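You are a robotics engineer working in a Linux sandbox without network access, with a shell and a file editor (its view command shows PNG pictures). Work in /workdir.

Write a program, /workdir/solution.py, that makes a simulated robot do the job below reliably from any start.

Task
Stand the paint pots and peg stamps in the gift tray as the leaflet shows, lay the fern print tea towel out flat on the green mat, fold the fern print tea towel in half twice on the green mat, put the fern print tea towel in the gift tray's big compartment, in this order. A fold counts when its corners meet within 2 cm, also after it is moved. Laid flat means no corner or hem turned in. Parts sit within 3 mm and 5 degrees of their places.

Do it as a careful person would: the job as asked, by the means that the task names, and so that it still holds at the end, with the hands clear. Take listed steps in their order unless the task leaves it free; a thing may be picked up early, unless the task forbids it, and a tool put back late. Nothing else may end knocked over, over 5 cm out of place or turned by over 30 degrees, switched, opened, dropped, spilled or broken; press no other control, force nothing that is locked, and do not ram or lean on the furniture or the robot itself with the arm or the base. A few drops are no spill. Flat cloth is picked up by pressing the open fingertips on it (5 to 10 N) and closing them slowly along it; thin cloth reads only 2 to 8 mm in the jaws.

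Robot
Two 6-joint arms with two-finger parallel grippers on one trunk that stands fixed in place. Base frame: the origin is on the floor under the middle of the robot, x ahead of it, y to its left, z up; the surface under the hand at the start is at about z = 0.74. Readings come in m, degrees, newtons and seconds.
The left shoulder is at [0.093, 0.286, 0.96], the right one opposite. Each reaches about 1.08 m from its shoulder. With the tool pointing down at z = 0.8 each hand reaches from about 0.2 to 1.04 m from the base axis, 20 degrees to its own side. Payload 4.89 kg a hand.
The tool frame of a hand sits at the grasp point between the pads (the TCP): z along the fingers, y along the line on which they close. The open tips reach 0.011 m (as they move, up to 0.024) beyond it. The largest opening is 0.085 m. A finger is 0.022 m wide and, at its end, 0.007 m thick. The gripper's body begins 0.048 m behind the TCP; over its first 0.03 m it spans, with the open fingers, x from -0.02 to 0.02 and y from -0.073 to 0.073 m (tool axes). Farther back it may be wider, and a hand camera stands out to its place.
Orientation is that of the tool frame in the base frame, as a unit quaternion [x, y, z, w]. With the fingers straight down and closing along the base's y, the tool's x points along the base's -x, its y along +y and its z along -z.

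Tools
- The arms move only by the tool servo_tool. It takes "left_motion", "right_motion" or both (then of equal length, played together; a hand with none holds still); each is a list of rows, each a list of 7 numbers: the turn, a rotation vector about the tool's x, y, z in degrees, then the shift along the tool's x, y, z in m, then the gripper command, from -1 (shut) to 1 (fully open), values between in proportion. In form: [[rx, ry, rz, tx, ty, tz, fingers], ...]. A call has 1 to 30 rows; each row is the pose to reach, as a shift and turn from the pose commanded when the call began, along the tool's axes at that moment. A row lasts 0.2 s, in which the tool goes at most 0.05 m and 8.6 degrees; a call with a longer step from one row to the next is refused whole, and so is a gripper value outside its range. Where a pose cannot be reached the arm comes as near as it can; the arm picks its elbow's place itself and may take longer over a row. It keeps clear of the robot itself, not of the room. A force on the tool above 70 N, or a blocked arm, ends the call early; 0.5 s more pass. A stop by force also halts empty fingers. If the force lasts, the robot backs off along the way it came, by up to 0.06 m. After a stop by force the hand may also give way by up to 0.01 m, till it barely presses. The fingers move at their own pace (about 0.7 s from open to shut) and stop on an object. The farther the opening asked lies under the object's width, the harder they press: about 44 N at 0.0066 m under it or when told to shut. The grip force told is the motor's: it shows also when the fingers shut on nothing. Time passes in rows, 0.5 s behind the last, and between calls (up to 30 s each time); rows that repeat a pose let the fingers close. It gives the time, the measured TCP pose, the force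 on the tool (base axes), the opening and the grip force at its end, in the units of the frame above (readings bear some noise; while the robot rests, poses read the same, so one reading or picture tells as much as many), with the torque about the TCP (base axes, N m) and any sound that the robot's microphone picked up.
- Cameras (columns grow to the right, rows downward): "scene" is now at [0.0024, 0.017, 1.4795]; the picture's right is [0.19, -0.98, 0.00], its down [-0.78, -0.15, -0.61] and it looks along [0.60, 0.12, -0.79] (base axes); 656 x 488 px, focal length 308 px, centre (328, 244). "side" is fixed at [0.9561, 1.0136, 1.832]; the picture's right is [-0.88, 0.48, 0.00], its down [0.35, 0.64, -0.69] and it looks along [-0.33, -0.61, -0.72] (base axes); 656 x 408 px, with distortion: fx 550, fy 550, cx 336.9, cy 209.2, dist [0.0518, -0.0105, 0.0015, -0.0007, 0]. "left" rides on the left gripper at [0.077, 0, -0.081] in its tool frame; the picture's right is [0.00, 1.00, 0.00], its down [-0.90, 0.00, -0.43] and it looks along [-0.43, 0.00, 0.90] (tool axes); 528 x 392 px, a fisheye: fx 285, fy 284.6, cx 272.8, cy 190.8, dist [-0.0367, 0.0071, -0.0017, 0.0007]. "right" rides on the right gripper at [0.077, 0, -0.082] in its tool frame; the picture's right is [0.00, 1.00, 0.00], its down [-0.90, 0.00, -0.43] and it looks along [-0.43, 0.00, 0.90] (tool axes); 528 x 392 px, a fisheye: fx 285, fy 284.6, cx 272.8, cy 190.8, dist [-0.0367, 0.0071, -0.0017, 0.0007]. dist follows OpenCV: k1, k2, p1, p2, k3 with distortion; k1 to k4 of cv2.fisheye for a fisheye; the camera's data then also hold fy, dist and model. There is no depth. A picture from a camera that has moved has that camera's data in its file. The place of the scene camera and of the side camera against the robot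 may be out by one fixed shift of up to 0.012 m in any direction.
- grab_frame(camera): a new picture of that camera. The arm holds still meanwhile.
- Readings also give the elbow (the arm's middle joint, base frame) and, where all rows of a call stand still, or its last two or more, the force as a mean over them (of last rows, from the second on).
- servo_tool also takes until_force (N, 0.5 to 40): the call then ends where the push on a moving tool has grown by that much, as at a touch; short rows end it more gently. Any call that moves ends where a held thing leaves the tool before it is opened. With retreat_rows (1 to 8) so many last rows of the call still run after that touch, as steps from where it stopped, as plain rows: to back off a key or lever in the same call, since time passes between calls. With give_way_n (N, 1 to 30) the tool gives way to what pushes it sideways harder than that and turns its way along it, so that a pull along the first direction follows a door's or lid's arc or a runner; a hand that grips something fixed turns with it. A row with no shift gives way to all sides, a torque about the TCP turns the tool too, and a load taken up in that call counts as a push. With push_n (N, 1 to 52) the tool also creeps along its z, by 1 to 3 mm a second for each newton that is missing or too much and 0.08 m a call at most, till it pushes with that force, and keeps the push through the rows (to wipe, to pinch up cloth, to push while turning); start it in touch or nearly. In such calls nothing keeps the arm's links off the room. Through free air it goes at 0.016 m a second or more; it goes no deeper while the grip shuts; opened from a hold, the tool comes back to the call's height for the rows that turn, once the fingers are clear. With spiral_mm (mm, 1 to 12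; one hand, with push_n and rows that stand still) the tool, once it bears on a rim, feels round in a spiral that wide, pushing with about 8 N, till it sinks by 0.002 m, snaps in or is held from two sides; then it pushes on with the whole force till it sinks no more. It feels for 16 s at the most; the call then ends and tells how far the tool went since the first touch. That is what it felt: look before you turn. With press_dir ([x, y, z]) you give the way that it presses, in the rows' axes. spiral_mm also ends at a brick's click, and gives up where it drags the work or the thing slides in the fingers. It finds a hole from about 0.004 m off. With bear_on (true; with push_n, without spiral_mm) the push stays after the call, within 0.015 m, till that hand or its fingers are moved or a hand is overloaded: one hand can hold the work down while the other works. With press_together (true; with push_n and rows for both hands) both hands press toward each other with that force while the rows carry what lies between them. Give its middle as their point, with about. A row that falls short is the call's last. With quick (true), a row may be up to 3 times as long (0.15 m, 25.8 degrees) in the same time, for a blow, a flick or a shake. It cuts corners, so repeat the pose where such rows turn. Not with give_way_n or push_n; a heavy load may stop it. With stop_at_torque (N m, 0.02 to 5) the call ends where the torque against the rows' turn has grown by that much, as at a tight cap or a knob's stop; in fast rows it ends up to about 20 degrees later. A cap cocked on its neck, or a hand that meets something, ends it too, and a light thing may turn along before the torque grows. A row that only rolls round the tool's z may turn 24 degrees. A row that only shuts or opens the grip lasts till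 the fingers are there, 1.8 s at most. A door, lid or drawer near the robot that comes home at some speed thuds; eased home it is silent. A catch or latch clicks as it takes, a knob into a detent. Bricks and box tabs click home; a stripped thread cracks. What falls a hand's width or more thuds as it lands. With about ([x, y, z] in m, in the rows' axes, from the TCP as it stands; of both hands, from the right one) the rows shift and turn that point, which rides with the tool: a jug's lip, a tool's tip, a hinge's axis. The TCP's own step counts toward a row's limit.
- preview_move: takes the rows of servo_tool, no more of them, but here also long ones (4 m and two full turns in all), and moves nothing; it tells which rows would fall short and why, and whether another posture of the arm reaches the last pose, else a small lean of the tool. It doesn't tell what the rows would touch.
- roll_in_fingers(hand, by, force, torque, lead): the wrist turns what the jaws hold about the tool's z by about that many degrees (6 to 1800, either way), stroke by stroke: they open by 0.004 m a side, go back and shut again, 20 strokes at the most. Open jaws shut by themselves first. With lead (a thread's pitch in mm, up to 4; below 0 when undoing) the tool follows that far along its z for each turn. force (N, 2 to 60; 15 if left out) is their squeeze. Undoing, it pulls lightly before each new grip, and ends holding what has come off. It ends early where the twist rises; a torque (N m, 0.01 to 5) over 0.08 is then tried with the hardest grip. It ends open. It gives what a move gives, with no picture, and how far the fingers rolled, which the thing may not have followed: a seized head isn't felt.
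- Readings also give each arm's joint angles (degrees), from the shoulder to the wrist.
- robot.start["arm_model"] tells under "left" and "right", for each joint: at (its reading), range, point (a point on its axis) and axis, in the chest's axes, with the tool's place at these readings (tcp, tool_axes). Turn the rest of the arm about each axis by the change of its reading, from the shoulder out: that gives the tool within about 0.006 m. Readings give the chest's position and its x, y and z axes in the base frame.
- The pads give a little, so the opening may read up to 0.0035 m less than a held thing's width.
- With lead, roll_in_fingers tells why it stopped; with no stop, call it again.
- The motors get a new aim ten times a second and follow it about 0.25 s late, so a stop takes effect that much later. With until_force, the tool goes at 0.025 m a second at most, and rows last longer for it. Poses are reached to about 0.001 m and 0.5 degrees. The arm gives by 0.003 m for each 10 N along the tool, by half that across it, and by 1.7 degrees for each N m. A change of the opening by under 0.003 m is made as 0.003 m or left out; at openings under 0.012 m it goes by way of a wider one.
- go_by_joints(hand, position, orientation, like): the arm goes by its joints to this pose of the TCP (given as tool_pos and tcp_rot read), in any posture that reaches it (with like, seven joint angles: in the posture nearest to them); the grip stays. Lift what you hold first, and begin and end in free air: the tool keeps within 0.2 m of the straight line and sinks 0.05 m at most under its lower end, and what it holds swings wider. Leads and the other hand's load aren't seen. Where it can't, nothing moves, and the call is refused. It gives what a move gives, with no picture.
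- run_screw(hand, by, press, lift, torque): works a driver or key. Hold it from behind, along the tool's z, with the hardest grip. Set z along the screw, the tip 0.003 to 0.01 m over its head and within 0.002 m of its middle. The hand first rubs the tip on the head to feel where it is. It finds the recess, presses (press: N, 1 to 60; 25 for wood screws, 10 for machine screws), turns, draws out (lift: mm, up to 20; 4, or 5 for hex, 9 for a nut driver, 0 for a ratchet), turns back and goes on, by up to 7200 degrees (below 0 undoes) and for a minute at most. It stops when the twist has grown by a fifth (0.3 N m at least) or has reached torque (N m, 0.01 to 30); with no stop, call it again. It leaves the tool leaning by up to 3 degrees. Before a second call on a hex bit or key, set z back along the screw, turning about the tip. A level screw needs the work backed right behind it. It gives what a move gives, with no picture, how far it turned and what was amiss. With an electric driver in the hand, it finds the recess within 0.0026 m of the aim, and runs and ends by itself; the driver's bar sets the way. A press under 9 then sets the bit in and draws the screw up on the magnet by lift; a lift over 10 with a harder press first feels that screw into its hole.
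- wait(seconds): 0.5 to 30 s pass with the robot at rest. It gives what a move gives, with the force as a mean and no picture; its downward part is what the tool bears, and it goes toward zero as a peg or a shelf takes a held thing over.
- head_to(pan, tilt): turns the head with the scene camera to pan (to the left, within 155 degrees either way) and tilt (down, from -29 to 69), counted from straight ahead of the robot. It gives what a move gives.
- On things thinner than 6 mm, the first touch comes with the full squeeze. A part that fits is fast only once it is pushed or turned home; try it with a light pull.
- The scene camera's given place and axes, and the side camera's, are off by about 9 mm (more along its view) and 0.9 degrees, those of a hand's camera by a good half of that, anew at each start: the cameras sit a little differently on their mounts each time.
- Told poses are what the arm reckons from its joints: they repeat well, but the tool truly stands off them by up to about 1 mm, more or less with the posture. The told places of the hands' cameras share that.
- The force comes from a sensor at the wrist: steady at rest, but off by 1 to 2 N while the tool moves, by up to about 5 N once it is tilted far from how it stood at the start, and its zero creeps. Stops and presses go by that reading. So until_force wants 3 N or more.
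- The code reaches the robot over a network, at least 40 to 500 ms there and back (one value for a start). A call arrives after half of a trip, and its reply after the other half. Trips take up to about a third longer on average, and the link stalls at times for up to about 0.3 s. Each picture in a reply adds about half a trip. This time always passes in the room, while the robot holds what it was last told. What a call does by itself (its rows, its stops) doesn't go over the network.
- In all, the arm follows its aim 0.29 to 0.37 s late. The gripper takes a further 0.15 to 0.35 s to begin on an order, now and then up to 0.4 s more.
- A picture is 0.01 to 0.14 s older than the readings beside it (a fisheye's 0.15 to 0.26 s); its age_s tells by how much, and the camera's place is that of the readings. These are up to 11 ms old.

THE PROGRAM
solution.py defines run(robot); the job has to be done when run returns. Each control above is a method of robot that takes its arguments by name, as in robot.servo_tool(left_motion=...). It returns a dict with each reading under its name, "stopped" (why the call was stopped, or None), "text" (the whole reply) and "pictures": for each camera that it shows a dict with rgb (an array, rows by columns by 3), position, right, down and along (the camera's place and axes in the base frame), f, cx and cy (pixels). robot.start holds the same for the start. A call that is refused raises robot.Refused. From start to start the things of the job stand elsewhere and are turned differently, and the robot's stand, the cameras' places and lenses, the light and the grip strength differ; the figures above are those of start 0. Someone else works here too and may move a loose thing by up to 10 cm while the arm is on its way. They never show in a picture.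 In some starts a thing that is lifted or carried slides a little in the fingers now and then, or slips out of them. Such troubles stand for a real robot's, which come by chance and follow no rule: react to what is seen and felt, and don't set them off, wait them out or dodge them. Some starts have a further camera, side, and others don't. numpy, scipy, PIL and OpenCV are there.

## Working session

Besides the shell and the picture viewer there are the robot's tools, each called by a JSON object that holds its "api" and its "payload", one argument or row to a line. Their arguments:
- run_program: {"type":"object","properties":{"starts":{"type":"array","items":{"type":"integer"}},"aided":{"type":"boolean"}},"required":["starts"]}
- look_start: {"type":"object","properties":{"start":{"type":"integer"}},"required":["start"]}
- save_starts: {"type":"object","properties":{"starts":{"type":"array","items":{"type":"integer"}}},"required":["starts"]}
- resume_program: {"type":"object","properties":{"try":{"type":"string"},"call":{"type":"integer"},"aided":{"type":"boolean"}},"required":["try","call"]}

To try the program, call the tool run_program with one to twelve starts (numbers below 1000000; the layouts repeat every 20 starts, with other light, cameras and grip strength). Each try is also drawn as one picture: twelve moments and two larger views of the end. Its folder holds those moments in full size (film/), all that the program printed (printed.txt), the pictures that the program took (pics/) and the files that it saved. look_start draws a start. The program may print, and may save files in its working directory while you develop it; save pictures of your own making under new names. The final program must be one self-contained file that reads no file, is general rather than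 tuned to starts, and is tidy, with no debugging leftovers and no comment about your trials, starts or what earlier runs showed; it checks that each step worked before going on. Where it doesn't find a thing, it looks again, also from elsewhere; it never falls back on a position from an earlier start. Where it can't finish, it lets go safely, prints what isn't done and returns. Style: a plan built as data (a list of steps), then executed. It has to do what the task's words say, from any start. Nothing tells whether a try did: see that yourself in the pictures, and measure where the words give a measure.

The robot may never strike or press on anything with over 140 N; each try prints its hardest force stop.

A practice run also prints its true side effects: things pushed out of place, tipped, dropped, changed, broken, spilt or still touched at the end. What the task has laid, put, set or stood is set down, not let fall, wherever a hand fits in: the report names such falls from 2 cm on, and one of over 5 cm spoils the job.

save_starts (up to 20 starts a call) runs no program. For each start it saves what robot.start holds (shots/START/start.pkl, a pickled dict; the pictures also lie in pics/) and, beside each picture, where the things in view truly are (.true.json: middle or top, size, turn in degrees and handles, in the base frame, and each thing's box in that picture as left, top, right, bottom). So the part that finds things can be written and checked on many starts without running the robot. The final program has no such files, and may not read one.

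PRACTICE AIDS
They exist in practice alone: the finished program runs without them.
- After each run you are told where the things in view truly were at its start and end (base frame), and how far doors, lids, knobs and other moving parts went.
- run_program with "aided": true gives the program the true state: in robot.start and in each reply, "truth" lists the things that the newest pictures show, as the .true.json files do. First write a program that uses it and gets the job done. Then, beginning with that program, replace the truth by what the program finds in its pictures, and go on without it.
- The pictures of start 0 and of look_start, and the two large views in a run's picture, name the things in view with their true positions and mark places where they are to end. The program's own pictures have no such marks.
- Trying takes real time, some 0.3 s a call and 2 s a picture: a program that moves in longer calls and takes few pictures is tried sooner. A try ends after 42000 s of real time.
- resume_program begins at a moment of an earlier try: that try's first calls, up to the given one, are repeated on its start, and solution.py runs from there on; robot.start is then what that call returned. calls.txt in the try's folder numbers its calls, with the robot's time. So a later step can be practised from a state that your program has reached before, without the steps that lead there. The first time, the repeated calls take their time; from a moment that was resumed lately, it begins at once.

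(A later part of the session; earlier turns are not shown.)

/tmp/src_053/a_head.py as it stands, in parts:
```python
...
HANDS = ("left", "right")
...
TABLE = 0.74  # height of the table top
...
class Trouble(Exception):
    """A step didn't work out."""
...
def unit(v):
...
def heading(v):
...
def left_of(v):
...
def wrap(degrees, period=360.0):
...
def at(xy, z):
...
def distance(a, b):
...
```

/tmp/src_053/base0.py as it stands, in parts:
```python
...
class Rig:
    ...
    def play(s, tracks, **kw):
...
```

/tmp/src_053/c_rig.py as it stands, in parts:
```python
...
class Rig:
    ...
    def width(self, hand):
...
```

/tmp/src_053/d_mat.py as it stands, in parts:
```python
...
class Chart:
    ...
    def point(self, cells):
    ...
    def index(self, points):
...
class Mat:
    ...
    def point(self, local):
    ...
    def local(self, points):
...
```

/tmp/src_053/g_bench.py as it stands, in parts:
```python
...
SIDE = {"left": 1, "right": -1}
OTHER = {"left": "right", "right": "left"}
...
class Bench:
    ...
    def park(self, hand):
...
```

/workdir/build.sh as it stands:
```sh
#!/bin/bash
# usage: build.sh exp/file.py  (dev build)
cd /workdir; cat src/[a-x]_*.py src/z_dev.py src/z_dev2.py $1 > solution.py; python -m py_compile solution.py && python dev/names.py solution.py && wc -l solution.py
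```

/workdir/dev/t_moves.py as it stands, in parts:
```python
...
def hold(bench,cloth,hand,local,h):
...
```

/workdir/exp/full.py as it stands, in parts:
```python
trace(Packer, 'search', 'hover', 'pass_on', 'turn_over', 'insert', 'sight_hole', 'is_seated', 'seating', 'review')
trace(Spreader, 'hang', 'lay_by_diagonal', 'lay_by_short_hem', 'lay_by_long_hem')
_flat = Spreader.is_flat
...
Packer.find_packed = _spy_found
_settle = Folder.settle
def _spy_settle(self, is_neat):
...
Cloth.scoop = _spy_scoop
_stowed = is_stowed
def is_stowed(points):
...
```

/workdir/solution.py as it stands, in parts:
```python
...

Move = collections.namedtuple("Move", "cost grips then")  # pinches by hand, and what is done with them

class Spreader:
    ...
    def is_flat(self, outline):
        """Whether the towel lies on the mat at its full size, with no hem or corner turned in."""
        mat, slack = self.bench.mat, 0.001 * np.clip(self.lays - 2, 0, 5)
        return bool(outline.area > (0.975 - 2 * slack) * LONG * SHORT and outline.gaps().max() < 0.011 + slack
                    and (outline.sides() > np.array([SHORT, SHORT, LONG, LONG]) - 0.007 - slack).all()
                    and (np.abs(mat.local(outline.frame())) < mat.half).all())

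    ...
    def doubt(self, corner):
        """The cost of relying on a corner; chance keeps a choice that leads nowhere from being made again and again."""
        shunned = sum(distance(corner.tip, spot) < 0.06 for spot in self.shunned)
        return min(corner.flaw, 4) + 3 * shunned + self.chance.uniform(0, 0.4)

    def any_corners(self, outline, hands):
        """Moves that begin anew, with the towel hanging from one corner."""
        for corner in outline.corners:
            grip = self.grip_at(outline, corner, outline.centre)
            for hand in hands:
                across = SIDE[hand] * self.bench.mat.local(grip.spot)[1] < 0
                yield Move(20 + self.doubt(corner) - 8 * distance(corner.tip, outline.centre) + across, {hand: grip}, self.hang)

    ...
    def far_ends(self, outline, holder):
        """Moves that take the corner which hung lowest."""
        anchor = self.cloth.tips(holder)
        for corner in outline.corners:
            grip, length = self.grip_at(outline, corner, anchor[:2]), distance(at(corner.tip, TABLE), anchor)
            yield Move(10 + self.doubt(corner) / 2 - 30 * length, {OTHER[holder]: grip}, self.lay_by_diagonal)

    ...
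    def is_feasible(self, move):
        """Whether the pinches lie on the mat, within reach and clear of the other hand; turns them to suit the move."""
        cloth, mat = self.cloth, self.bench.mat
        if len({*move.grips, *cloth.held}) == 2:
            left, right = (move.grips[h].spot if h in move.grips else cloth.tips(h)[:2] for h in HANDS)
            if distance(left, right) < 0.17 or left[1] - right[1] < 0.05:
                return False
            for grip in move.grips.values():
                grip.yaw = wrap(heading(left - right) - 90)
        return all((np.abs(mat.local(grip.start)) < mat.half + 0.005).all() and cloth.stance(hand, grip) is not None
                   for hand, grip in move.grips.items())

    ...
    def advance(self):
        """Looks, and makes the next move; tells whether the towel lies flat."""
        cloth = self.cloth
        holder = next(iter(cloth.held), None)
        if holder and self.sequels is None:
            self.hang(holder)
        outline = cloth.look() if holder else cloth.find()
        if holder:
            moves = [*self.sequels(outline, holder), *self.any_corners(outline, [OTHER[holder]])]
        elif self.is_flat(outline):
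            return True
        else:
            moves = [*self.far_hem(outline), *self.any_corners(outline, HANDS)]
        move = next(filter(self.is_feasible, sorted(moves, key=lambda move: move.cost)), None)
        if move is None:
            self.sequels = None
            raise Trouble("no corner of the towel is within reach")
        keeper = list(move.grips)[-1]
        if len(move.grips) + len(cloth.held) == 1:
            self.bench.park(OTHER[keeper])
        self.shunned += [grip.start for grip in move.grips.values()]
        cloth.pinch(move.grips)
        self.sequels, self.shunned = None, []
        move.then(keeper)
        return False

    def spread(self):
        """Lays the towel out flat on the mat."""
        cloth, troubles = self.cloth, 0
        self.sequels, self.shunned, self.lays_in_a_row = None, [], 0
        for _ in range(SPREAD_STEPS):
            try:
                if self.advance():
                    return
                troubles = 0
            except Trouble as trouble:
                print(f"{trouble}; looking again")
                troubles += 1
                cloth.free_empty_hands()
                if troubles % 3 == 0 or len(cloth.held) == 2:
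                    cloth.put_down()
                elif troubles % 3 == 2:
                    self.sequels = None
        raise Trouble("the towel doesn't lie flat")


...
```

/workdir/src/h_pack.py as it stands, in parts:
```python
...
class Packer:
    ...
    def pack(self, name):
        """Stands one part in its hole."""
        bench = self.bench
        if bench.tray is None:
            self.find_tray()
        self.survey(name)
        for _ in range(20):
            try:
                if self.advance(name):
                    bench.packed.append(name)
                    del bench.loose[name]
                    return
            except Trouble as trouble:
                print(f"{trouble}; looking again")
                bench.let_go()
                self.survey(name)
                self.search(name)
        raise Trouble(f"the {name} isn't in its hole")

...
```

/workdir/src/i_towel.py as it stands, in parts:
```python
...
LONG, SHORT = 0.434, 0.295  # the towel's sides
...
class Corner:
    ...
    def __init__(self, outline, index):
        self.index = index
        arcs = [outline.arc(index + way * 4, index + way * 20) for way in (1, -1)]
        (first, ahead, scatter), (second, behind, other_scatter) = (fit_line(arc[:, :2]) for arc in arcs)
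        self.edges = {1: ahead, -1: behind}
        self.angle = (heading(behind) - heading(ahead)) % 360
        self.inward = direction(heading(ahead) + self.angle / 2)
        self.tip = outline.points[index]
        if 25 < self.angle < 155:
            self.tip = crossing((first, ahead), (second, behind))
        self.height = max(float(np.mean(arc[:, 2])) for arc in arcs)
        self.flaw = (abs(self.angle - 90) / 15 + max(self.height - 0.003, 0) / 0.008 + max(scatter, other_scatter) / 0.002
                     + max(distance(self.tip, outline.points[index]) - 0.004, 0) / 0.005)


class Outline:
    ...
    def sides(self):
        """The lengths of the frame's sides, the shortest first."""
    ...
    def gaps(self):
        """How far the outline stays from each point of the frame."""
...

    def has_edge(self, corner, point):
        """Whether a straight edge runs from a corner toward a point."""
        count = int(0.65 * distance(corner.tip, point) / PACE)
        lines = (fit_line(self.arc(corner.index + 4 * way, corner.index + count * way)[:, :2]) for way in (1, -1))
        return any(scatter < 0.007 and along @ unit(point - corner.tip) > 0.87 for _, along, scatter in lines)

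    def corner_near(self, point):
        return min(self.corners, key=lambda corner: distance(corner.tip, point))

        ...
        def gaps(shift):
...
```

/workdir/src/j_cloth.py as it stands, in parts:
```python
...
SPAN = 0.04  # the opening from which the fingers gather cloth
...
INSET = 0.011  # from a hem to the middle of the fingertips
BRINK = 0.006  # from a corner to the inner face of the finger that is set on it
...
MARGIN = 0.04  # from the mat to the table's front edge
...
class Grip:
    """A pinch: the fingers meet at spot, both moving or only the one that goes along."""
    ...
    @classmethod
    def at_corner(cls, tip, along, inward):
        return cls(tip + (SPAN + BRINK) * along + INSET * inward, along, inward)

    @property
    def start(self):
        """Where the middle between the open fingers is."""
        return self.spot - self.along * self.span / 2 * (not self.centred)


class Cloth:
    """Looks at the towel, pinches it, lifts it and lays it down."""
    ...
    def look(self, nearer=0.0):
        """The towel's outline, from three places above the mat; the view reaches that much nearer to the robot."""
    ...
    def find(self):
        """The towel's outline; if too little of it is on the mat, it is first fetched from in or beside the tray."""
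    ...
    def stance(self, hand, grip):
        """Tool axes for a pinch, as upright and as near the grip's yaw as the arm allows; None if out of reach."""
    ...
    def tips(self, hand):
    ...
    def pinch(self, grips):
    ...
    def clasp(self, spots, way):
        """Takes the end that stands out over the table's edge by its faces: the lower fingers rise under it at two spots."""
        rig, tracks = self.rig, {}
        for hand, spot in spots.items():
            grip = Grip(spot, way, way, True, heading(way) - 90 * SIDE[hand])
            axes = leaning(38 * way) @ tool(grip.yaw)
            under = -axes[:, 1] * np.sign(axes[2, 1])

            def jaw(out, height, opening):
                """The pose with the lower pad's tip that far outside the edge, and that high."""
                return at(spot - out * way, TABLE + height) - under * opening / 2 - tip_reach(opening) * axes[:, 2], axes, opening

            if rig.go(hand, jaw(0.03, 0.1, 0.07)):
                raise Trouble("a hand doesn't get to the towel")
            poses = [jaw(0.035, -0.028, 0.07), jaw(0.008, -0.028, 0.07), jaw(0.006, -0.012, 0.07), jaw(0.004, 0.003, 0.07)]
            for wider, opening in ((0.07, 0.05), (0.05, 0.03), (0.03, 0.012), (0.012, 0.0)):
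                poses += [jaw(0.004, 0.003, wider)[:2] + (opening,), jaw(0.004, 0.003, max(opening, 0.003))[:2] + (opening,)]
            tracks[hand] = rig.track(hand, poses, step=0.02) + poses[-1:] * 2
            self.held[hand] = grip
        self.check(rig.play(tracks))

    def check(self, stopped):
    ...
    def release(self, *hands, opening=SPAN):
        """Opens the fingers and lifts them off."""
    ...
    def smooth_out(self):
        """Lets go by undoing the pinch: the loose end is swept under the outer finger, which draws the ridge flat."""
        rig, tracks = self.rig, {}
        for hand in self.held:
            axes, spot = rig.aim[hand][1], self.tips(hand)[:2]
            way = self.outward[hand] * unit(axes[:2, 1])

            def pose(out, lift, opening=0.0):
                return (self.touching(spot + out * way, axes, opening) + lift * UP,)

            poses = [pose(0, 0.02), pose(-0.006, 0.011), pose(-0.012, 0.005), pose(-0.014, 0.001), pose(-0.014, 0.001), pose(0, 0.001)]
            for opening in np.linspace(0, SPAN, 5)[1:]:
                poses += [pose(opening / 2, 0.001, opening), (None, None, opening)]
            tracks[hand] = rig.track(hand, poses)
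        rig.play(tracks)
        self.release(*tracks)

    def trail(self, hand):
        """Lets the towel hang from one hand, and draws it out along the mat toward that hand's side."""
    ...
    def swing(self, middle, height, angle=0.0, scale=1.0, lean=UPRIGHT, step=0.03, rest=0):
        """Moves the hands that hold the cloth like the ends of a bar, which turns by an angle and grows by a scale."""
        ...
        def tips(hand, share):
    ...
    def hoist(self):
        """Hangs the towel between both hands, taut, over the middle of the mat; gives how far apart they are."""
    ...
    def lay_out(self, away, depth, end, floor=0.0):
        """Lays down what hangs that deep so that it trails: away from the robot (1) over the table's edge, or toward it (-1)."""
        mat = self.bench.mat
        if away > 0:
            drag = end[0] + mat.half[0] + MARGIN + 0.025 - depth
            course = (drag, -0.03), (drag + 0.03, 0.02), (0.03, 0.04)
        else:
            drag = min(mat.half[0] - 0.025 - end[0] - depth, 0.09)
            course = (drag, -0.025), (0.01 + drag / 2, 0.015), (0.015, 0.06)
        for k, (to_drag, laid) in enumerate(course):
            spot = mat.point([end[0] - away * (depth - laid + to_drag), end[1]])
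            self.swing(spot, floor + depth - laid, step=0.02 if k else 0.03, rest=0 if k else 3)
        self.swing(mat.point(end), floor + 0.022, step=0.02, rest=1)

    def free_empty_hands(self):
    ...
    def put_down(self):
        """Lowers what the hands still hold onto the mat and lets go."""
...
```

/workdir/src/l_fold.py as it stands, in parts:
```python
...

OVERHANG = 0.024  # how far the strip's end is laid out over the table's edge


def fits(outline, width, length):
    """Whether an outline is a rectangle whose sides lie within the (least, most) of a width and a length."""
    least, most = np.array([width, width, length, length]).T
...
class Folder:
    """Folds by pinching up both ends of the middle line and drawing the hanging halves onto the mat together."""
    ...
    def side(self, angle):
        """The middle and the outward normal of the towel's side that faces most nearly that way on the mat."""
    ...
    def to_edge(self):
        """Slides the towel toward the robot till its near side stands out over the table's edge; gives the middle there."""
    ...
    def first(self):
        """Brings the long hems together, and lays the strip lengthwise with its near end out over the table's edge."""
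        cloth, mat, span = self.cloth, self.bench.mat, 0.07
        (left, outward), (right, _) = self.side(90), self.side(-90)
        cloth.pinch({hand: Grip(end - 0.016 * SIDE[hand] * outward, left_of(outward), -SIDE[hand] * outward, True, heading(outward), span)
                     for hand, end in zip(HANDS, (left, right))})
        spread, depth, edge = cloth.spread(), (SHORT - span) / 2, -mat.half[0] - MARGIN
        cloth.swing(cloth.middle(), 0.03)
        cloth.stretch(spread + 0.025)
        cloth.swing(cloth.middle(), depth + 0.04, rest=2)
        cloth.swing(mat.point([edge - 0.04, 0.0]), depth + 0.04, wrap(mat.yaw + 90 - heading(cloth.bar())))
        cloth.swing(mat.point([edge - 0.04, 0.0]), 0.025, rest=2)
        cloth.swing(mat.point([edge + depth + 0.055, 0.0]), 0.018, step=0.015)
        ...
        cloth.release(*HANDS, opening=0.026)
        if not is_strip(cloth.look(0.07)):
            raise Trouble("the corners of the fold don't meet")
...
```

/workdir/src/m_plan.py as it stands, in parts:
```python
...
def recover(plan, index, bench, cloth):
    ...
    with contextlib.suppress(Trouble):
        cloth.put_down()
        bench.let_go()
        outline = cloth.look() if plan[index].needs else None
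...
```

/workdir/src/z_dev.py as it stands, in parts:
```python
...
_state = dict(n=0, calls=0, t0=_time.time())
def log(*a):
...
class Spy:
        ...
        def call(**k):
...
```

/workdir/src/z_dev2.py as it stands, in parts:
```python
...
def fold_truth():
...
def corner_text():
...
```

```bash
cd /workdir && cp -r src /tmp/src_063 && cat > src/k_spread.py <<'E'
# ---------------------------------------------------------------- spreading the towel

SPREAD_STEPS = 20
OPEN = 0.86 * LONG * SHORT  # the area from which the towel's four sides show

Move = collections.namedtuple("Move", "cost grips then")  # pinches by hand, and what is done with them


class Spreader:
    """Goes hand over hand from corner to corner till the towel lies open, then lays it by a long hem till it is flat."""

    def __init__(self, cloth):
        self.cloth, self.bench = cloth, cloth.bench
        self.chance = np.random.default_rng(0)
        self.sequels = None  # lists the moves for the free hand while the other one holds on
        self.shunned = []
        self.lays = self.lays_in_a_row = 0

    def is_flat(self, outline):
        """Whether the towel lies on the mat at its full size, with no hem or corner turned in."""
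        mat, slack = self.bench.mat, 0.001 * np.clip(self.lays - 2, 0, 5)
        return bool(outline.area > (0.975 - 2 * slack) * LONG * SHORT and outline.gaps().max() < 0.011 + slack
                    and (outline.sides() > np.array([SHORT, SHORT, LONG, LONG]) - 0.007 - slack).all()
                    and (np.abs(mat.local(outline.frame())) < mat.half).all())

    def doubt(self, corner):
        """The cost of relying on a corner; chance keeps a choice that leads nowhere from being made again and again."""
        shunned = sum(distance(corner.tip, spot) < 0.09 for spot in self.shunned)
        return min(corner.flaw, 4) + 3 * shunned + self.chance.uniform(0, 0.4)

    def any_corners(self, outline, hands):
        """Moves that begin anew, with the towel hanging from one corner."""
        for corner in outline.corners:
            for hand in hands:
                across = SIDE[hand] * self.bench.mat.local(corner.tip)[1] < 0
                cost = 20 + self.doubt(corner) - 8 * distance(corner.tip, outline.centre) + across
                yield Move(cost, {hand: Grip.across_corner(corner)}, self.hang)

    def far_ends(self, outline, holder):
        """Moves that take the corner which hung lowest."""
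        for corner in outline.corners:
            length = distance(at(corner.tip, TABLE), self.cloth.tips(holder))
            yield Move(10 + self.doubt(corner) / 2 - 30 * length, {OTHER[holder]: Grip.across_corner(corner)}, self.lay_by_diagonal)

    def hem_ends(self, outline, holder):
        """Moves that take a neighbour of the corner held, best the one along the long hem."""
        for corner in outline.corners:
            length = distance(at(corner.tip, TABLE), self.cloth.tips(holder))
            cost = self.doubt(corner) + min(abs(length - 0.39) / 0.04, 1.5 + abs(length - 0.26) / 0.04)
            if cost < 5.5:
                yield Move(cost, {OTHER[holder]: Grip.across_corner(corner)}, self.lay_by_hem)

    def long_hems(self, outline):
        """Moves that lay the open towel once more, best by the long hem whose corners are bare."""
        frame = outline.frame()
        for first, last in zip(frame, np.roll(frame, -1, 0)):
            along, grips = unit(last - first), {}
            if abs(along[1]) < 0.8 or distance(first, last) < LONG - 0.07:
                continue
            cost = float(along[1] < 0) + self.chance.uniform(0, 0.5)
            for end, way in ((first, along), (last, -along)):
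                corner = outline.corner_near(end)
                flaw = min(corner.flaw, 4) + distance(corner.tip, end) / 0.015
                grip = Grip.at_corner(corner.tip, way, left_of(along)) if flaw < 3.5 else Grip.across_corner(corner)
                grips["left" if way[1] < 0 else "right"], cost = grip, cost + flaw
            yield Move(cost, grips, functools.partial(self.lay_flat, away=np.sign(along[1])))

    def is_feasible(self, move):
        """Whether the pinches lie on the mat, within reach and clear of the other hand; turns them to suit the move."""
        cloth, mat = self.cloth, self.bench.mat
        if len({*move.grips, *cloth.held}) == 2:
            left, right = (move.grips[h].spot if h in move.grips else cloth.tips(h)[:2] for h in HANDS)
            if distance(left, right) < 0.17 or left[1] - right[1] < 0.05:
                return False
            for hand, grip in move.grips.items():
                grip.yaw = wrap(heading(left - right) - 90 - 25 * SIDE[hand])
        return all((np.abs(mat.local(grip.start)) < mat.half + 0.005).all() and cloth.stance(hand, grip) is not None
                   for hand, grip in move.grips.items())

    def hand_over(self, keeper):
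        if OTHER[keeper] in self.cloth.held:
            self.shunned = [self.cloth.tips(OTHER[keeper])[:2]]
            self.cloth.release(OTHER[keeper])

    def hang(self, keeper):
        self.hand_over(keeper)
        self.cloth.trail(keeper)
        self.sequels, self.shunned, self.lays_in_a_row = self.far_ends, [], 0

    def lay_by_diagonal(self, keeper):
        if self.cloth.hoist() < 0.32:
            return self.hang(keeper)
        self.lay_triangle(keeper)

    def lay_triangle(self, keeper):
        """Leaves the towel folded along a diagonal, with its other two corners standing out."""
        self.cloth.lay_out(1, 0.265, [0.1, 0.0])
        self.hand_over(keeper)
        self.sequels = self.hem_ends

    def lay_by_hem(self, keeper):
        """Draws the towel out toward the robot, which bares its far corners; the hands' spread tells which side they hold."""
        cloth = self.cloth
        spread = cloth.hoist()
        if spread > 0.41:
            self.lay_triangle(keeper)
        elif spread > 0.29:
            cloth.lay_out(-1, 0.275, [-0.155, 0.0])
            cloth.release(*HANDS)
        else:
            cloth.lay_out(-1, 0.28, [-0.21, -0.08 * SIDE[keeper]], floor=0.12)
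            self.hand_over(keeper)
            cloth.swing(self.bench.mat.point([-0.19, 0.2 * SIDE[keeper]]), 0.1)
            self.sequels = self.hem_ends

    def lay_flat(self, keeper, away):
        cloth = self.cloth
        if not 0.29 < cloth.hoist() < LONG - 0.015:
            return self.hang(keeper)
        cloth.lay_out(away, SHORT - 2 * INSET, [away * (SHORT / 2 - INSET) - 0.018, 0.0])
        cloth.smooth_out()
        self.lays, self.lays_in_a_row = self.lays + 1, self.lays_in_a_row + 1

    def advance(self):
        """Looks, and makes the next move; tells whether the towel lies flat."""
        cloth = self.cloth
        holder = next(iter(cloth.held), None)
        if holder and self.sequels is None:
            self.hang(holder)
        outline = cloth.look() if holder else cloth.find()
        if holder and outline.area > OPEN:
            cloth.put_down()
            return False
        if holder:
            moves = [*self.sequels(outline, holder), *self.any_corners(outline, [OTHER[holder]])]
        elif self.is_flat(outline):
            return True
        else:
            moves = [*self.any_corners(outline, HANDS)]
            moves += self.long_hems(outline) if outline.area > 0.8 * OPEN and self.lays_in_a_row < 5 else []
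        move = next(filter(self.is_feasible, sorted(moves, key=lambda move: move.cost)), None)
        if move is None:
            self.sequels = None
            raise Trouble("no corner of the towel is within reach")
        keeper = list(move.grips)[-1]
        if len(move.grips) + len(cloth.held) == 1:
            self.bench.park(OTHER[keeper])
        self.shunned += [grip.start for grip in move.grips.values()]
        cloth.pinch(move.grips)
        self.sequels, self.shunned = None, []
        move.then(keeper)
        return False

    def spread(self):
        """Lays the towel out flat on the mat."""
        cloth, troubles = self.cloth, 0
        self.sequels, self.shunned, self.lays_in_a_row = None, [], 0
        for _ in range(SPREAD_STEPS):
            try:
                if self.advance():
                    return
                troubles = 0
            except Trouble as trouble:
                print(f"{trouble}; looking again")
                troubles += 1
                cloth.free_empty_hands()
                if troubles % 3 == 0 or len(cloth.held) == 2:
                    cloth.put_down()
                elif troubles % 3 == 2:
                    self.sequels = None
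        raise Trouble("the towel doesn't lie flat")


E
python - <<'E'
p='/workdir/src/k_spread.py'; s=open(p).read()
s=s.replace("""            cloth.put_down()
            return False""","""            cloth.release(holder)
            return False""")
open(p,'w').write(s)
p='/workdir/src/j_cloth.py'; s=open(p).read()
s=s.replace('''    def at_corner(cls, tip, along, inward):
        return cls(tip + (SPAN + BRINK) * along + INSET * inward, along, inward)
''','''    def at_corner(cls, tip, along, inward):
        """A pinch along a hem, which holds the very corner."""
        return cls(tip + (SPAN + BRINK) * along + INSET * inward, along, inward)

    @classmethod
    def across_corner(cls, corner):
        """A pinch whose ridge runs toward the corner's tip, and so leaves no flap."""
        depth = np.clip(0.03 / np.tan(np.radians(corner.angle / 2)), 0.034, 0.06)
        return cls(corner.tip + depth * corner.inward, left_of(corner.inward), corner.inward, centred=True)
''')
s=s.replace('''        for hand in self.held:
            axes, spot = rig.aim''','''        for hand in (h for h, grip in self.held.items() if not grip.centred):
            axes, spot = rig.aim''')
s=s.replace('''        rig.play(tracks)
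        self.release(*tracks)''','''        if tracks:
            rig.play(tracks)
        self.release(*self.held)''')
s=s.replace("course = (drag, -0.03), (drag + 0.03, 0.02), (0.03, 0.04)","course = (drag, -0.03), (drag + 0.075, 0.065), (0.03, 0.06)")
open(p,'w').write(s)
p='/workdir/src/i_towel.py'; s=open(p).read()
a=s.index("    def has_edge"); b=s.index("    def corner_near")
s=s[:a]+s[b:]
s=s.replace("        self.edges = {1: ahead, -1: behind}\n","").replace("        self.index = index\n","")
open(p,'w').write(s)
E
cat src/z_dev.py | cut -c1-240 | sed -n 1,56p; cat dev/fs.py
```

```text
# ======== development hooks
import json as _json, time as _time, pickle as _pickle
np.set_printoptions(precision=1, suppress=True, linewidth=200)
_log = open('log.txt', 'w')
TRUTH = {}
_state = dict(n=0, calls=0, t0=_time.time())
def log(*a):
    print(f"[{_state.get('t', 0):6.1f} c{_state['calls']}]", *a, file=_log, flush=True)
class Spy:
    def __init__(self, robot):
        self._r = robot; self.start = robot.start; self.Refused = robot.Refused; self.note(robot.start)
    def note(self, rep):
        tr = rep.get('truth') or []
        for t in (tr['things'] if isinstance(tr, dict) else tr): TRUTH[t['name']] = t
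        if 't' in rep: _state['t'] = rep['t']
    def __getattr__(self, name):
        f = getattr(self._r, name)
        def call(**k):
            rep = f(**k); _state['calls'] += 1; self.note(rep); self.last = rep
            if rep.get('stopped') or 'spiral_mm' in k or 'ound' in rep.get('text', ''):
                hands = [h for h in HANDS if h + '_motion' in k]
                log('   stop:', str(rep.get('stopped')).split('; the commanded')[0].replace('the force on the tool changed by as much as was asked', 'touch')[:300], [l for l in rep['text'].split('\n') if 'ound' in l or 'spiral' in l or 'fel
                    *[(np.round(rep[h + '_tool_pos'], 4).tolist(), rep[h + '_wrist_force'], rep[h + '_grip_width']) for h in hands])
            return rep
        return call
_picture = Rig.picture
def _spy_picture(self, hand):
    p = _picture(self, hand); d = self.robot.last['pictures'][hand]
    _state['n'] += 1; name = f"p{_state['n']:03d}_{hand}"; p.name = name
    cv2.imwrite(name + '.png', p.rgb[..., ::-1])
    j = {k: (v.tolist() if hasattr(v, 'tolist') else v) for k, v in d.items() if k != 'rgb'}
    j.update(tcp=self.pose(hand)[0].tolist(), tcp_axes=self.pose(hand)[1].tolist(), width=self.width(hand), mount=self.mount[hand].tolist(), balance=self.balance[hand].tolist(), truth=TRUTH)
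    _json.dump(j, open(name + '.json', 'w')); log('   pic', name)
    return p
Rig.picture = _spy_picture
def true_of(name):
    for n, t in TRUTH.items():
        if n.split()[0] == name.split()[0] and n.split()[-1] == name.split()[-1]: return t
def show(v):
    if isinstance(v, Part):
        t = true_of(v.name); e = f" err {(v.centre - t['centre']) * 1000} tilt {t['tilt']}" if t else ''
        return f"<{v.name} {'L%d' % heading(v.axis) if v.lying else 'S' if v.axis[2] > 0 else 'UPSIDE'} {np.round(v.centre * 1000)}{e}>"
    if isinstance(v, Picture): return getattr(v, 'name', 'pic')
    if isinstance(v, np.ndarray): return str(v * 1000) if v.ndim == 1 and v.size < 7 else f'arr{v.shape}'
    if isinstance(v, (list, tuple)): return '(' + ', '.join(show(x) for x in v[:8]) + ')'
    if isinstance(v, float): return f'{v:.4g}'
    return str(v)[:100] if isinstance(v, (str, int, bool, np.bool_, type(None), dict)) else type(v).__name__
def trace(cls, *names):
    for n in names:
        def wrapper(self, *a, _f=getattr(cls, n), _n=n, **k):
            log(_n, show(a))
            try: r = _f(self, *a, **k)
            except Trouble as e: log(_n, 'TROUBLE', e); raise
            if r is not None: log('  ', _n, '->', show(r))
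            return r
        setattr(cls, n, wrapper)
# very short log of a full run
import re,sys
for d in sys.argv[1:]:
    out=[]; line=d.split('/')[-1]+':'; pecks=0
    for l in open(d+'/log.txt'):
        c=re.match(r'\[ *([\d.]+) (c\d+)\] *(.*)',l)
        if not c:
            if 'Error' in l: line+=' '+l.strip()
            continue
        tm,n,t=c.groups()
        m=re.match(r'(o\d\d) area ([\d.]+)',t)
        if m:
            s=re.search(r'open ([\d.]+).*sides \[(.*)\]',t); line+=f' |{n} {m[1]} {m[2][1:] if m[2][0]=="0" else m[2]}'+(' ('+s[2].replace(',','')+')' if s and float(m[2])>.85 else '')
        elif t.startswith('STEP stand'): line+=' '+t.split()[3][:2]
        elif t.startswith('STEP lay'): out.append(line+f' t{float(tm):.0f}'); line='  '
        elif t.startswith('STEP fold the towel in half') and 'again' not in t: out.append(line); line='  '
        elif t.startswith('STEP take'): line+=f' END t{float(tm):.0f}'
        elif t.startswith('search ('): line+='?'
        elif t.startswith('turn_over ('): line+='^'
        elif t.startswith('torque') and abs(eval(re.search(r'\] (\[[^]]*,[^]]*\])',t)[1])[2])>3.5: line+='.'
        elif t.startswith('is_seated ->') and 'False' in t: line+='x'
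        elif re.match(r'seating -> \(.*, [12]',t): line+='/'
        elif 'TROUBLE' in t and not t.startswith(('hang','lay_by','trail','lay_out','insert','review')): line+='!'+t.split('TROUBLE')[1][:28].replace(' the ',' ')
        elif t.startswith('FOUND'): line+=' found'+t.split()[1]
        elif t.startswith('PARTS'):
            P=eval(t[6:]); line+=f' max{max(p[0] for p in P)}mm/{max(p[1] for p in P)}deg/{max(p[2] for p in P)}z'
        elif t.startswith('pinch'):
            m=re.match(r'pinch (\w).* w ([\d.]+) took \d+ ?(\w?) ?(\[.*\])?',t); line+=f" {m[1].upper()}{float(m[2])*1000:.0f}{m[3]}"
        elif t.startswith('stretch'): line+=' s'+t.split()[3][2:]
        elif re.match(r'lay_by_\w+ \(',t): line+=' '+t.split('_')[2][:4]
        elif t.startswith('hang ('): line+=' hang'
        elif t.startswith('shift None'): line+=' !shift'
        elif t.startswith('CHECK'): line+=' !'+('slip' if 'left the' in t else 'empty' if "isn't in" in t else 'stop')
        elif t.startswith('put_down'): line+=' put'
        elif t.startswith('flat? True'): line+=' FLAT'
        elif t.startswith('FOLD'):
            m=re.findall(r'[a-d]{2} (\d+)',t); line+=' F['+' '.join(x for x in m if int(x)<120)+']'+('' if t.endswith('True') else 'REJ')
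        elif t.startswith('SCOOP'): line+=' scoop'+t[5:]
        elif t.startswith('STOWED'):
            m=re.findall(r'[a-d]{2} (\d+)',t); line+=' STOW['+' '.join(m)+']'+t.split()[1]
        elif t.startswith('FAILED'): line+=' FAILED'+t[6:36]
    print('\n'.join(out+[line]))
```

```bash
cd /workdir && python - <<'E'
p='src/z_dev.py'; s=open(p).read()
s=s.replace("        def call(**k):\n","        def call(**k):\n            if _state.get('t', 0) > _state.get('cap', 1300): raise RuntimeError('CAPPED')\n")
open(p,'w').write(s)
p='exp/full.py'; s=open(p).read()
s=s.replace("'lay_by_short_hem', 'lay_by_long_hem'","'lay_by_hem', 'lay_flat'")
a=s.index("_settle = Folder.settle"); b=s.index("_stowed = is_stowed")
s=s[:a]+'''def _spy_fold(name, is_neat):
    step = getattr(Folder, name)
    def spy(self):
        o = self.cloth.outline
        try: step(self)
        finally:
            if self.cloth.outline is not o: o = self.cloth.outline; log('FOLD', fold_truth(), o.sides() * 1000, o.gaps() * 1000, corner_text(), is_neat(o))
    setattr(Folder, name, spy)
_spy_fold('first', is_strip); _spy_fold('second', is_quarter)
_clasp = Cloth.clasp
def _spy_clasp(self, spots, way):
    try: _clasp(self, spots, way)
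    finally: log('CLASP', [round(self.rig.width(h) * 1000) for h in spots])
Cloth.clasp = _spy_clasp
'''+s[b:]
open(p,'w').write(s)
p='dev/fs.py'; s=open(p).read()
s=s.replace("elif t.startswith('SCOOP'): line+=' scoop'+t[5:]","elif t.startswith('CLASP'): line+=' clasp'+t[6:].replace(' ','')")
s=s.replace("elif t.startswith('hang ('):","elif t.startswith('lay_flat ('): line+=' LAY'\n        elif t.startswith('lay_out ('): line+='>' if t.startswith('lay_out (1') else '<'\n        elif t.startswith('hang ('):")
s=s.replace("if 'Error' in l:","if 'Error' in l and 'raise' not in l:")
open(p,'w').write(s)
p='src/m_plan.py'; s=open(p).read()
s=s.replace("outline = cloth.look() if","outline = cloth.look(NEARER) if")
open(p,'w').write(s)
p='src/l_fold.py'; s=open(p).read()
s=s.replace("cloth.look(0.07)","cloth.look(NEARER)").replace("table's edge\n\n\ndef fits","table's edge\nNEARER = 0.07  # how much nearer than usual a look has to reach to see that end\n\n\ndef fits")
s=s.replace('''        cloth, mat = self.cloth, self.bench.mat
        (far, _)''','''        cloth, mat = self.cloth, self.bench.mat
        if mat.local(self.side(180)[0])[0] > -mat.half[0] - MARGIN - OVERHANG / 2:
            self.to_edge()
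            cloth.look(NEARER)
        (far, _)''')
open(p,'w').write(s)
E
./build.sh exp/full.py 1; python dev/fs.py runs/053_start26 runs/053_start37 | grep -v "^ " | cut -c1-700; sed -n 1,386p src/h_pack.py
```

```text
ATTR? outline min 545
2264 solution.py
053_start26: te?/......x FAILED the teal pot isn't in its hol put te FAILED the teal pot isn't in its hol put te FAILED the teal pot isn't in its hol put te FAILED the teal pot isn't in its hol put te FAILED the teal pot isn't in its hol put te FAILED the teal pot isn't in its hol put te FAILED the teal pot isn't in its hol put te FAILED the teal pot isn't in its hol put te FAILED the teal pot isn't in its hol put te FAILED the teal pot isn't in its hol put te FAILED the teal pot isn't in its hol put
053_start37: te?! teal pot didn't get the? ye! yellow pot didn't get t?^...x! fingers missed yell?! fingers missed yell?! fingers missed yell?! fingers missed yell?! fingers missed yell?! fingers missed yell?! fingers missed yell?! fingers missed yell?! fingers missed yell?! fingers missed yell??! fingers missed yell??! fingers missed yell?! fingers missed yell? FAILED the yellow pot isn't in its h put ye! fingers missed yell??! fingers missed yell?! fingers missed yell?! fingers missed yell?! fingers missed yell?! fingers missed yell?! fingers missed yell??! fingers missed yell?! fingers missed yell????! fingers missed yell?! fingers missed yell?! fingers missed yell?! fingers missed yell? 
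# ---------------------------------------------------------------- standing the parts in the tray

BITE = 0.02  # how far the fingertips reach down a standing part
LEANS = (-50.0, 40.0)  # the tool's pitch before and after it turns a part over by a right angle
SIGHTING = 0.038  # how far beyond its hole a part is held while the hole is measured
SKIM = 0.012  # how far a carried part clears what is under it
SWEEP = (("right", (0.02, -0.4), (0.04, -0.27)), ("right", (0.04, -0.1), (0.02, 0.04)),
         ("left", (0.04, 0.12), (0.02, 0.26)), ("left", (0.04, 0.4), (0.02, 0.54)),
         ("right", (-0.1, -0.5), (0.1, -0.52)), ("right", (-0.1, -0.2), (0.12, -0.18)))


def cheapest_path(chart, cost, start, goal):
    """The cheapest way over a chart, as a smooth line of closely spaced points."""
    cells = np.arange(cost.size).reshape(cost.shape)
    pairs = [(cells[:, :-1], cells[:, 1:], 1.0), (cells[:-1], cells[1:], 1.0),
             (cells[:-1, :-1], cells[1:, 1:], 1.414), (cells[:-1, 1:], cells[1:, :-1], 1.414)]
    first, second = (np.concatenate([pair[k].ravel() for pair in pairs]) for k in (0, 1))
    lengths = np.concatenate([np.full(pair[0].size, pair[2]) for pair in pairs])
    graph = coo_matrix((lengths * (cost.flat[first] + cost.flat[second]), (first, second)), (cost.size,) * 2)
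    following = csgraph.dijkstra(graph, False, chart.lookup(cells, goal), return_predecessors=True)[1]
    path = [chart.lookup(cells, start)]
    while following[path[-1]] >= 0:
        path.append(following[path[-1]])
    points = np.r_[[start] * 6, chart.points.reshape(-1, 2)[path[1:-1]], [goal] * 6]
    return ndimage.gaussian_filter1d(points, 1.3, axis=0, mode="nearest")


class Packer:
    """Gets the parts upright, hands them from the right hand to the left by way of the mat, and seats them."""

    def __init__(self, bench):
        self.bench, self.rig = bench, bench.rig
        self.chart = self.covered = self.relay = None

    def levels(self, spot):
        """The (height, depth in a hole) that a part may rest at, at a spot; none off the table."""
        mat, tray = self.bench.mat, self.bench.tray
        ahead, aside = mat.local(spot)
        if not -0.23 < ahead < 0.26 or abs(aside) > 0.7:
            return []
        if (np.abs(tray.local(spot)) < tray.half).all():
            on_insert = tray.local(spot)[1] > 0.03
            return [(INSERT_TOP, 0.0), (TRAY_FLOOR, INSERT_TOP - TRAY_FLOOR)] if on_insert else [(TRAY_FLOOR, 0.0)]
        return [(TABLE, 0.0)] + [(TABLE + BOARD, 0.0)] * int(aside < 0.01 - mat.half[1])

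    def notice(self, pictures):
        """Notes the loose parts that the pictures show, and gives their names."""
        bench, seen = self.bench, []
        for name in PARTS:
            if name not in bench.packed:
                taken = [bench.loose[n].centre[:2] for n in seen] + [bench.tray.hole(n) for n in bench.packed]
                part = sight_part(name, pictures, lambda spot: self.levels(spot) * all(distance(spot, t) > 0.024 for t in taken),
                                  bench.loose.get(name))
                if part is not None:
                    bench.loose[name] = part
                    seen.append(name)
        return seen

    def search(self, name):
        """Looks the table over, beginning where the part was last known."""
        bench = self.bench
        last = bench.loose.pop(name, None)
        sweep = list(SWEEP)
        if last is not None:
            sweep.sort(key=lambda view: distance(bench.mat.point(np.mean(view[1:], axis=0)), last.centre[:2]))
        for hand, *spots in sweep:
            if name in self.notice([bench.look(hand, bench.mat.point(spot)) for spot in spots]):
                return
        raise Trouble(f"the {name} isn't to be seen")

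    def find_tray(self):
        bench, pictures = self.bench, []
        for spot in ((0.0, 0.42), (0.06, 0.52), (-0.08, 0.36)):
            pictures.append(bench.look("left", bench.mat.point(spot), 0.34))
            bench.tray = sight_tray(pictures, bench.mat.point([0, 0.4]))
            if bench.tray is not None:
                return
        raise Trouble("the tray isn't to be seen")

    def obstacles(self, but):
        """(middle, radius) of the other parts."""
        bench = self.bench
        circles = [(p.centre[:2], p.radius + 0.009 * p.lying) for n, p in bench.loose.items() if n != but]
        return circles + [(bench.tray.hole(n), PARTS[n][0][0]) for n in bench.packed if n != but]

    def finger_room(self, name, spot, yaw):
        """The least gap between the other parts and the fingers, opened round this part."""
        inner = PARTS[name][0][0] + 0.009
        gaps = [0.012]
        for middle, radius in self.obstacles(name):
            along, across = np.abs((middle - spot) @ turn("z", yaw)[:2, :2])
            gaps.append(np.hypot(max(along - 0.011, 0), max(across - inner - 0.013, inner - across, 0)) - radius)
        return min(gaps)

    def best_yaw(self, hand, name, spot, yaws, pitch=0.0, beyond=0.0):
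        """The yaw with most room for fingers and arm at a spot, or None where the hand can't get there."""
        def merit(yaw):
            places = at(spot, TABLE + 0.03), at(spot, CRUISE), at(spot + beyond * direction(yaw), CRUISE)
            room = min(self.rig.room(hand, place, tool(yaw, pitch)) for place in places)
            return self.finger_room(name, spot, yaw) - 2e-5 * abs(yaw) - (room < 4)

        yaw = max(yaws, key=merit)
        return yaw if merit(yaw) > -0.5 else None

    def grasp_yaw(self, hand, part):
        if part.lying:
            yaws = [y for y in (wrap(heading(part.axis)), wrap(heading(-part.axis))) if abs(y) < 120]
        else:
            yaws = range(-90, 91, 10)
        return self.best_yaw(hand, part.name, part.centre[:2], yaws)

    def hover(self, hand, name):
        """Brings the hand over the part and measures it from there; None if it isn't as it was."""
        bench, rig = self.bench, self.rig
        for _ in range(4):
            known = bench.loose[name]
            yaw = self.grasp_yaw(hand, known)
            if yaw is None:
                return None
            bench.travel(hand, at(known.centre, known.centre[2] + known.rise + 0.055), tool(yaw), 2 * known.radius + 0.018)
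            picture = rig.picture(hand)
            if name not in self.notice([picture]):
                self.search(name)
                return None
            part = bench.loose[name]
            if part.lying != known.lying:
                return None
            turned = abs(wrap(heading(part.axis) - yaw, 180)) if part.lying else 0
            if distance(part.centre, known.centre) < 0.014 and turned < 15 and (
                    self.finger_room(name, part.centre[:2], yaw) > 0.002 or self.grasp_yaw(hand, part) == yaw):
                return top_end(part, picture), yaw
        return None

    def take(self, hand, part, place, axes):
        """Comes in along the fingers, grips the part and checks that it is held."""
        rig = self.rig
        back = np.clip((rig.aim[hand][0][2] - place[2]) / -axes[2, 2], 0.04, 0.08)
        if rig.go(hand, (place - back * axes[:, 2], axes), (place,), step=0.02, rest=1):
            raise Trouble(f"the way to the {part.name} is blocked")
        rig.grip(hand, 2 * part.radius - 0.006)
        if abs(rig.width(hand) - 2 * part.radius + 0.001) > 0.0035:
            raise Trouble(f"the fingers missed the {part.name}")

    def heights(self, name):
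        """Per cell of the chart, how high a carried part has to be to clear what is there."""
        bench, points = self.bench, self.chart.points
        heights = np.where(bench.mat.local(points)[..., 1] < 0.04 - bench.mat.half[1], BOARD, 0.0)
        heights[(np.abs(bench.tray.local(points)) < bench.tray.half + 0.04).all(-1)] = TRAY_RIM - TABLE
        for middle, radius in self.obstacles(name):
            heights[np.linalg.norm(points - middle, axis=-1) < radius + 0.036] = BOARD + POT[1]
        heights[ndimage.distance_transform_edt(~self.covered) * self.chart.cell < 0.03] = 0.075
        return heights

    def carry(self, hand, part, goal, axes, foot):
        """Carries the part low round what is in the way; foot is the TCP's height with the part on the table."""
        rig, (start, start_axes) = self.rig, self.rig.aim[hand]
        heights = self.heights(part.name)
        brink = np.maximum(np.abs(self.bench.mat.local(self.chart.points)[..., 0]) - 0.13, 0)
        path = cheapest_path(self.chart, 1 + 100 * heights + 1500 * brink ** 2, start[:2], goal)
        levels = ndimage.maximum_filter1d(self.chart.lookup(heights, path), 5)
        steps = np.r_[0, np.cumsum(np.linalg.norm(np.diff(path, axis=0), axis=1))]
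        levels = (levels - 1.2 * np.abs(steps[:, None] - steps)).max(1) + foot + SKIM
        picks = np.searchsorted(steps, np.linspace(0, steps[-1], 2 + int(steps[-1] / 0.025))[1:-1]).tolist() + [-1]
        poses = [(at(path[k], levels[k]), between(start_axes, axes, (n + 1) / len(picks))) for n, k in enumerate(picks)]
        self.bench.make_way(hand, goal)
        self.still_held(hand, part, rig.go(hand, (at(start, max(levels[0], start[2] + SKIM)),), *poses, rest=1))

    def still_held(self, hand, part, stopped):
        """Checks the hold after a move, and notes where to look for the part."""
        self.bench.loose[part.name] = Part(part.name, at(self.rig.pose(hand)[0], TABLE + part.height / 2))
        if stopped or self.rig.width(hand) < 2 * part.radius - 0.003:
            raise Trouble(f"the {part.name} didn't get there")

    def lower(self, hand, z, force=4.0):
        """Lowers the hand gently till what it holds touches, at most to z; tells whether it touched."""
        return bool(self.rig.go(hand, (at(self.rig.aim[hand][0], z),), step=0.0025, until_force=force))

    def release(self, hand, part):
        rig = self.rig
        rig.grip(hand, 2 * part.radius + 0.016)
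        place, axes = rig.aim[hand]
        rig.go(hand, (place - 0.05 * axes[:, 2],), step=0.025)

    def survey(self, name):
        """Maps what the towel covers, and keeps a bare spot on the mat where the hands pass parts on."""
        bench = self.bench
        chart = self.chart = Chart(bench.mat.centre, np.array([0.25, 0.75]), 0.008)
        local = bench.mat.local(chart.points)
        on_mat = (np.abs(local) < bench.mat.half - 0.01).all(-1)
        picture = bench.look("left", bench.mat.point([0.05, 0.04]), 0.34)
        seen = chart.view(picture, picture.clear.astype(np.float32), TABLE) > 0.99
        covered = on_mat & seen & ~is_mat(chart.view(picture, smooth(picture, 1.5), TABLE))
        self.covered = closed(largest(opened(covered, 1)), 3)
        room = ndimage.distance_transform_edt(~self.covered & (seen | ~on_mat)) * chart.cell
        for middle, radius in self.obstacles(name):
            room = np.minimum(room, np.linalg.norm(chart.points - middle, axis=-1) - radius)
        if self.relay is not None and chart.lookup(room, self.relay) > 0.07:
            return
        merit = np.minimum(room, 0.11) - 0.15 * np.linalg.norm(local - [-0.08, 0.12], axis=-1)
        merit[(np.abs(local) > bench.mat.half - [0.08, 0.11]).any(-1)] = -1
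        for index in np.argsort(-merit.ravel())[:1000:5]:
            self.relay = chart.points.reshape(-1, 2)[index]
            if all(self.rig.room(h, at(self.relay, CRUISE), tool()) > 12 for h in HANDS):
                return
        raise Trouble("there is no free spot on the mat")

    def righting_yaw(self):
        """The way a part has to lie at the relay spot for the left hand to turn it over."""
        def merit(yaw):
            poses = [(at(self.relay, z), tool(yaw, pitch)) for pitch in LEANS for z in (TABLE + 0.03, TABLE + 0.1)]
            return min([22] + [self.rig.room("left", place - 0.06 * axes[:, 2], axes) for place, axes in poses]) - 0.1 * yaw

        return max((0, 15, 30, 45, 60), key=merit)

    def pick_up(self, hand, part, yaw, pitch=0.0):
        """Takes a part from above; gives the TCP's height with the part's underside on the table."""
        foot = TABLE + tip_reach(2 * part.radius) + (0.0115 if part.lying else part.height - BITE)
        yaw += wrap(heading(part.axis) - yaw, 180) * part.lying
        self.take(hand, part, at(part.centre, foot + part.centre[2] - part.rise - TABLE), tool(yaw, pitch))
        return foot

    def pass_on(self, hand, part, yaw):
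        """Moves a part to the relay spot; a lying one is laid ready to be turned over."""
        foot = self.pick_up(hand, part, yaw)
        yaw = self.righting_yaw() if part.lying else yaw
        self.carry(hand, part, self.relay, tool(yaw), foot)
        self.lower(hand, foot - 0.006)
        self.release(hand, part)
        self.bench.loose[part.name] = Part(part.name, at(self.relay, TABLE + part.rise), at(direction(yaw), 0.0) if part.lying else UP)

    def turn_over(self, part):
        """Takes a part aslant and turns it by a right angle: a lying one upright, an upturned one on its side."""
        rig, yaw = self.rig, self.righting_yaw()
        yaw += wrap(heading(part.axis) - yaw, 180) * part.lying
        first, last = (tool(yaw, pitch) for pitch in LEANS[::-1 if part.axis[:2] @ direction(yaw) < -0.5 else 1])
        turning = last @ first.T
        toward_hand = -unit(at(first[:, 2], 0.0))
        offset = 0.011 * toward_hand + 0.008 * UP if part.lying else 0.008 * toward_hand + 0.011 * UP
        after = Part(part.name, at(part.centre, TABLE), turning @ part.axis)
        place = after.centre + after.rise * UP + turning @ offset
        rig.go("left", (part.centre + offset - 0.075 * first[:, 2] + 0.02 * UP, first))
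        self.take("left", part, part.centre + offset, first)
        stopped = rig.go("left", (part.centre + offset + 0.022 * UP,), (place + 0.016 * UP, last), rest=1)
        self.still_held("left", part, stopped)
        self.lower("left", place[2] - 0.006)
        self.release("left", part)
        rig.rise("left", TABLE + 0.11)
        self.bench.loose[part.name] = after.shifted([0, 0, after.rise, 0])

    def sight_hole(self, part, axes, foot):
        """Carries the part to just beside its hole, and measures the hole from there."""
        bench, rig, name = self.bench, self.rig, part.name
        for _ in range(4):
            self.carry("left", part, bench.tray.hole(name) + SIGHTING * direction(yaw_of(axes)), axes, foot)
            tray, shares = fit_tray(bench.tray, rig.picture("left"), [n for n in HOLES if n not in bench.packed])
            if shares.get(name, 0) > 0.35 and np.median(list(shares.values())) > 0.2:
                moved, bench.tray = distance(tray.hole(name), bench.tray.hole(name)), tray
                if moved < 0.008:
                    return tray.hole(name)
            else:
                bench.tray = sight_tray([bench.look("left", bench.tray.centre + [0.03, 0], 0.24, opening=None)], bench.tray.centre) or bench.tray
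                self.still_held("left", part, None)
        raise Trouble(f"the {name}'s hole isn't to be seen")

    def seating(self, name, yaw):
        """The tool's yaw and pitch for seating a part: a far hole is reached only with the fingers leaning out."""
        for pitch in (0.0, 12.0, 24.0):
            best = self.best_yaw("left", name, self.bench.tray.hole(name), [yaw, *range(-90, 91, 15)], pitch, SIGHTING)
            if best is not None:
                return best, pitch
        raise Trouble(f"the {name}'s hole is out of reach")

    def feel_in(self, seat):
        """Lowers the part into its hole; where it meets the rim, the torque about its foot tells on which side."""
        rig, lever = self.rig, (TRAY_FLOOR - seat) * UP
        for _ in range(6):
            place, idle = rig.aim["left"][0], rig.torque("left", lever)
            self.lower("left", seat - 0.005)
            height = rig.pose("left")[0][2]
            if height < seat + 0.006:
                return
            rig.go("left", (None,), rest=2, push_n=6)
            aside = 0.0012 * unit(np.cross(rig.torque("left", lever) - idle, UP))
            rig.go("left", (at(place, height + 0.005),), (at(place + aside, height + 0.005),), rest=2)
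        self.lower("left", seat - 0.005)

    def insert(self, part, yaw):
        """Takes a standing part with the left hand and seats it in its hole; tells whether it sits there."""
        bench, rig, name = self.bench, self.rig, part.name
        last_yaw, pitch = self.seating(name, yaw)
        foot = self.pick_up("left", part, yaw, pitch)
        hole, seat = self.sight_hole(part, tool(last_yaw, pitch), foot), foot + TRAY_FLOOR - TABLE
        stopped = rig.go("left", (at(hole, rig.aim["left"][0][2]),), (at(hole, seat + 0.026),), step=0.02, rest=2)
        self.still_held("left", part, stopped)
        self.feel_in(seat)
        self.release("left", part)
        bench.loose[name] = self.seated(name)
        rig.go("left", (at(hole + 0.015 * direction(last_yaw), TRAY_FLOOR + part.height + 0.06),), rest=1)
        return self.is_seated(name, rig.picture("left"))

    def seated(self, name):
        return Part(name, at(self.bench.tray.hole(name), TRAY_FLOOR + PARTS[name][0][1] / 2), UP, INSERT_TOP - TRAY_FLOOR)

    def is_seated(self, name, picture):
        part, share = fit_edges(self.seated(name), [picture])
        score, area = cover(part, picture, colour_votes(picture, name))
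        return share > 0.45 and score > 0.1 * area and distance(part.centre, self.seated(name).centre) < 0.003

    def advance(self, name):
        """Does the next thing that the part needs; tells whether it is in its hole now."""
        bench = self.bench
        if name not in bench.loose:
            self.search(name)
        known = bench.loose[name]
        hand = "left" if bench.mat.local(known.centre)[1] > -0.1 and self.grasp_yaw("left", known) is not None else "right"
        sight = self.hover(hand, name)
        if sight is None:
            return False
        part, yaw = sight
        upright = part.axis[2] > 0.5
        if upright and part.sunk and distance(part.centre[:2], bench.tray.hole(name)) < 0.004:
            return True
        if hand == "left" and upright and not (np.abs(bench.tray.local(part.centre)) < bench.tray.half).all():
            return self.insert(part, yaw)
        askew = part.lying and abs(wrap(heading(part.axis) - self.righting_yaw(), 180)) > 15
        if hand == "left" and distance(part.centre[:2], self.relay) < 0.03 and not askew:
            self.turn_over(part)
        else:
            self.pass_on(hand, part, yaw)
        return False

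    def pack(self, name):
        """Stands one part in its hole."""
        bench = self.bench
        if bench.tray is None:
            self.find_tray()
        self.survey(name)
        for _ in range(20):
            try:
                if self.advance(name):
                    bench.packed.append(name)
                    del bench.loose[name]
                    return
            except Trouble as trouble:
                print(f"{trouble}; looking again")
                bench.let_go()
                self.survey(name)
                self.search(name)
        raise Trouble(f"the {name} isn't in its hole")

    def find_packed(self):
        """Finds the tray anew by the parts that stand in it, and gives their places."""
        bench = self.bench

        def levels(spot):
            return [(TRAY_FLOOR, INSERT_TOP - TRAY_FLOOR)] * (distance(spot, insert) < 0.22)

        def misfit(pose):
            return np.concatenate([Tray(pose[:2], np.degrees(pose[2])).hole(name) - spot for name, spot in spots.items()])

        insert = bench.tray.point([0, 0.095])
        for height, aside in ((0.18, 0.0), (0.26, -0.05), (0.26, 0.05)):
            picture = bench.look("left", insert + [0, aside], height)
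            parts = [sight_part(name, [picture], levels, self.seated(name)) for name in bench.packed]
            spots = {part.name: part.centre[:2] for part in parts if part is not None and not part.lying}
            if len(spots) > 3:
                pose = least_squares(misfit, [*bench.tray.centre, np.radians(bench.tray.yaw)], loss="soft_l1", f_scale=0.001).x
                if np.median(np.abs(misfit(pose))) < 0.002:
                    bench.tray = Tray(pose[:2], np.degrees(pose[2]))
                    return spots
        raise Trouble("the parts in the tray aren't to be seen")

    def review(self):
        """Makes sure that all parts sit in their holes, and sets right those that don't."""
        bench = self.bench
        spots = self.find_packed()
        for name in list(bench.packed):
            hole = bench.tray.hole(name)
            if (name not in spots or distance(spots[name], hole) > 0.003) and not self.is_seated(name, bench.look("left", hole, 0.13)):
                bench.packed.remove(name)
                bench.loose[name] = self.seated(name)
        for name in HOLES:
            if name not in bench.packed:
                self.pack(name)
```

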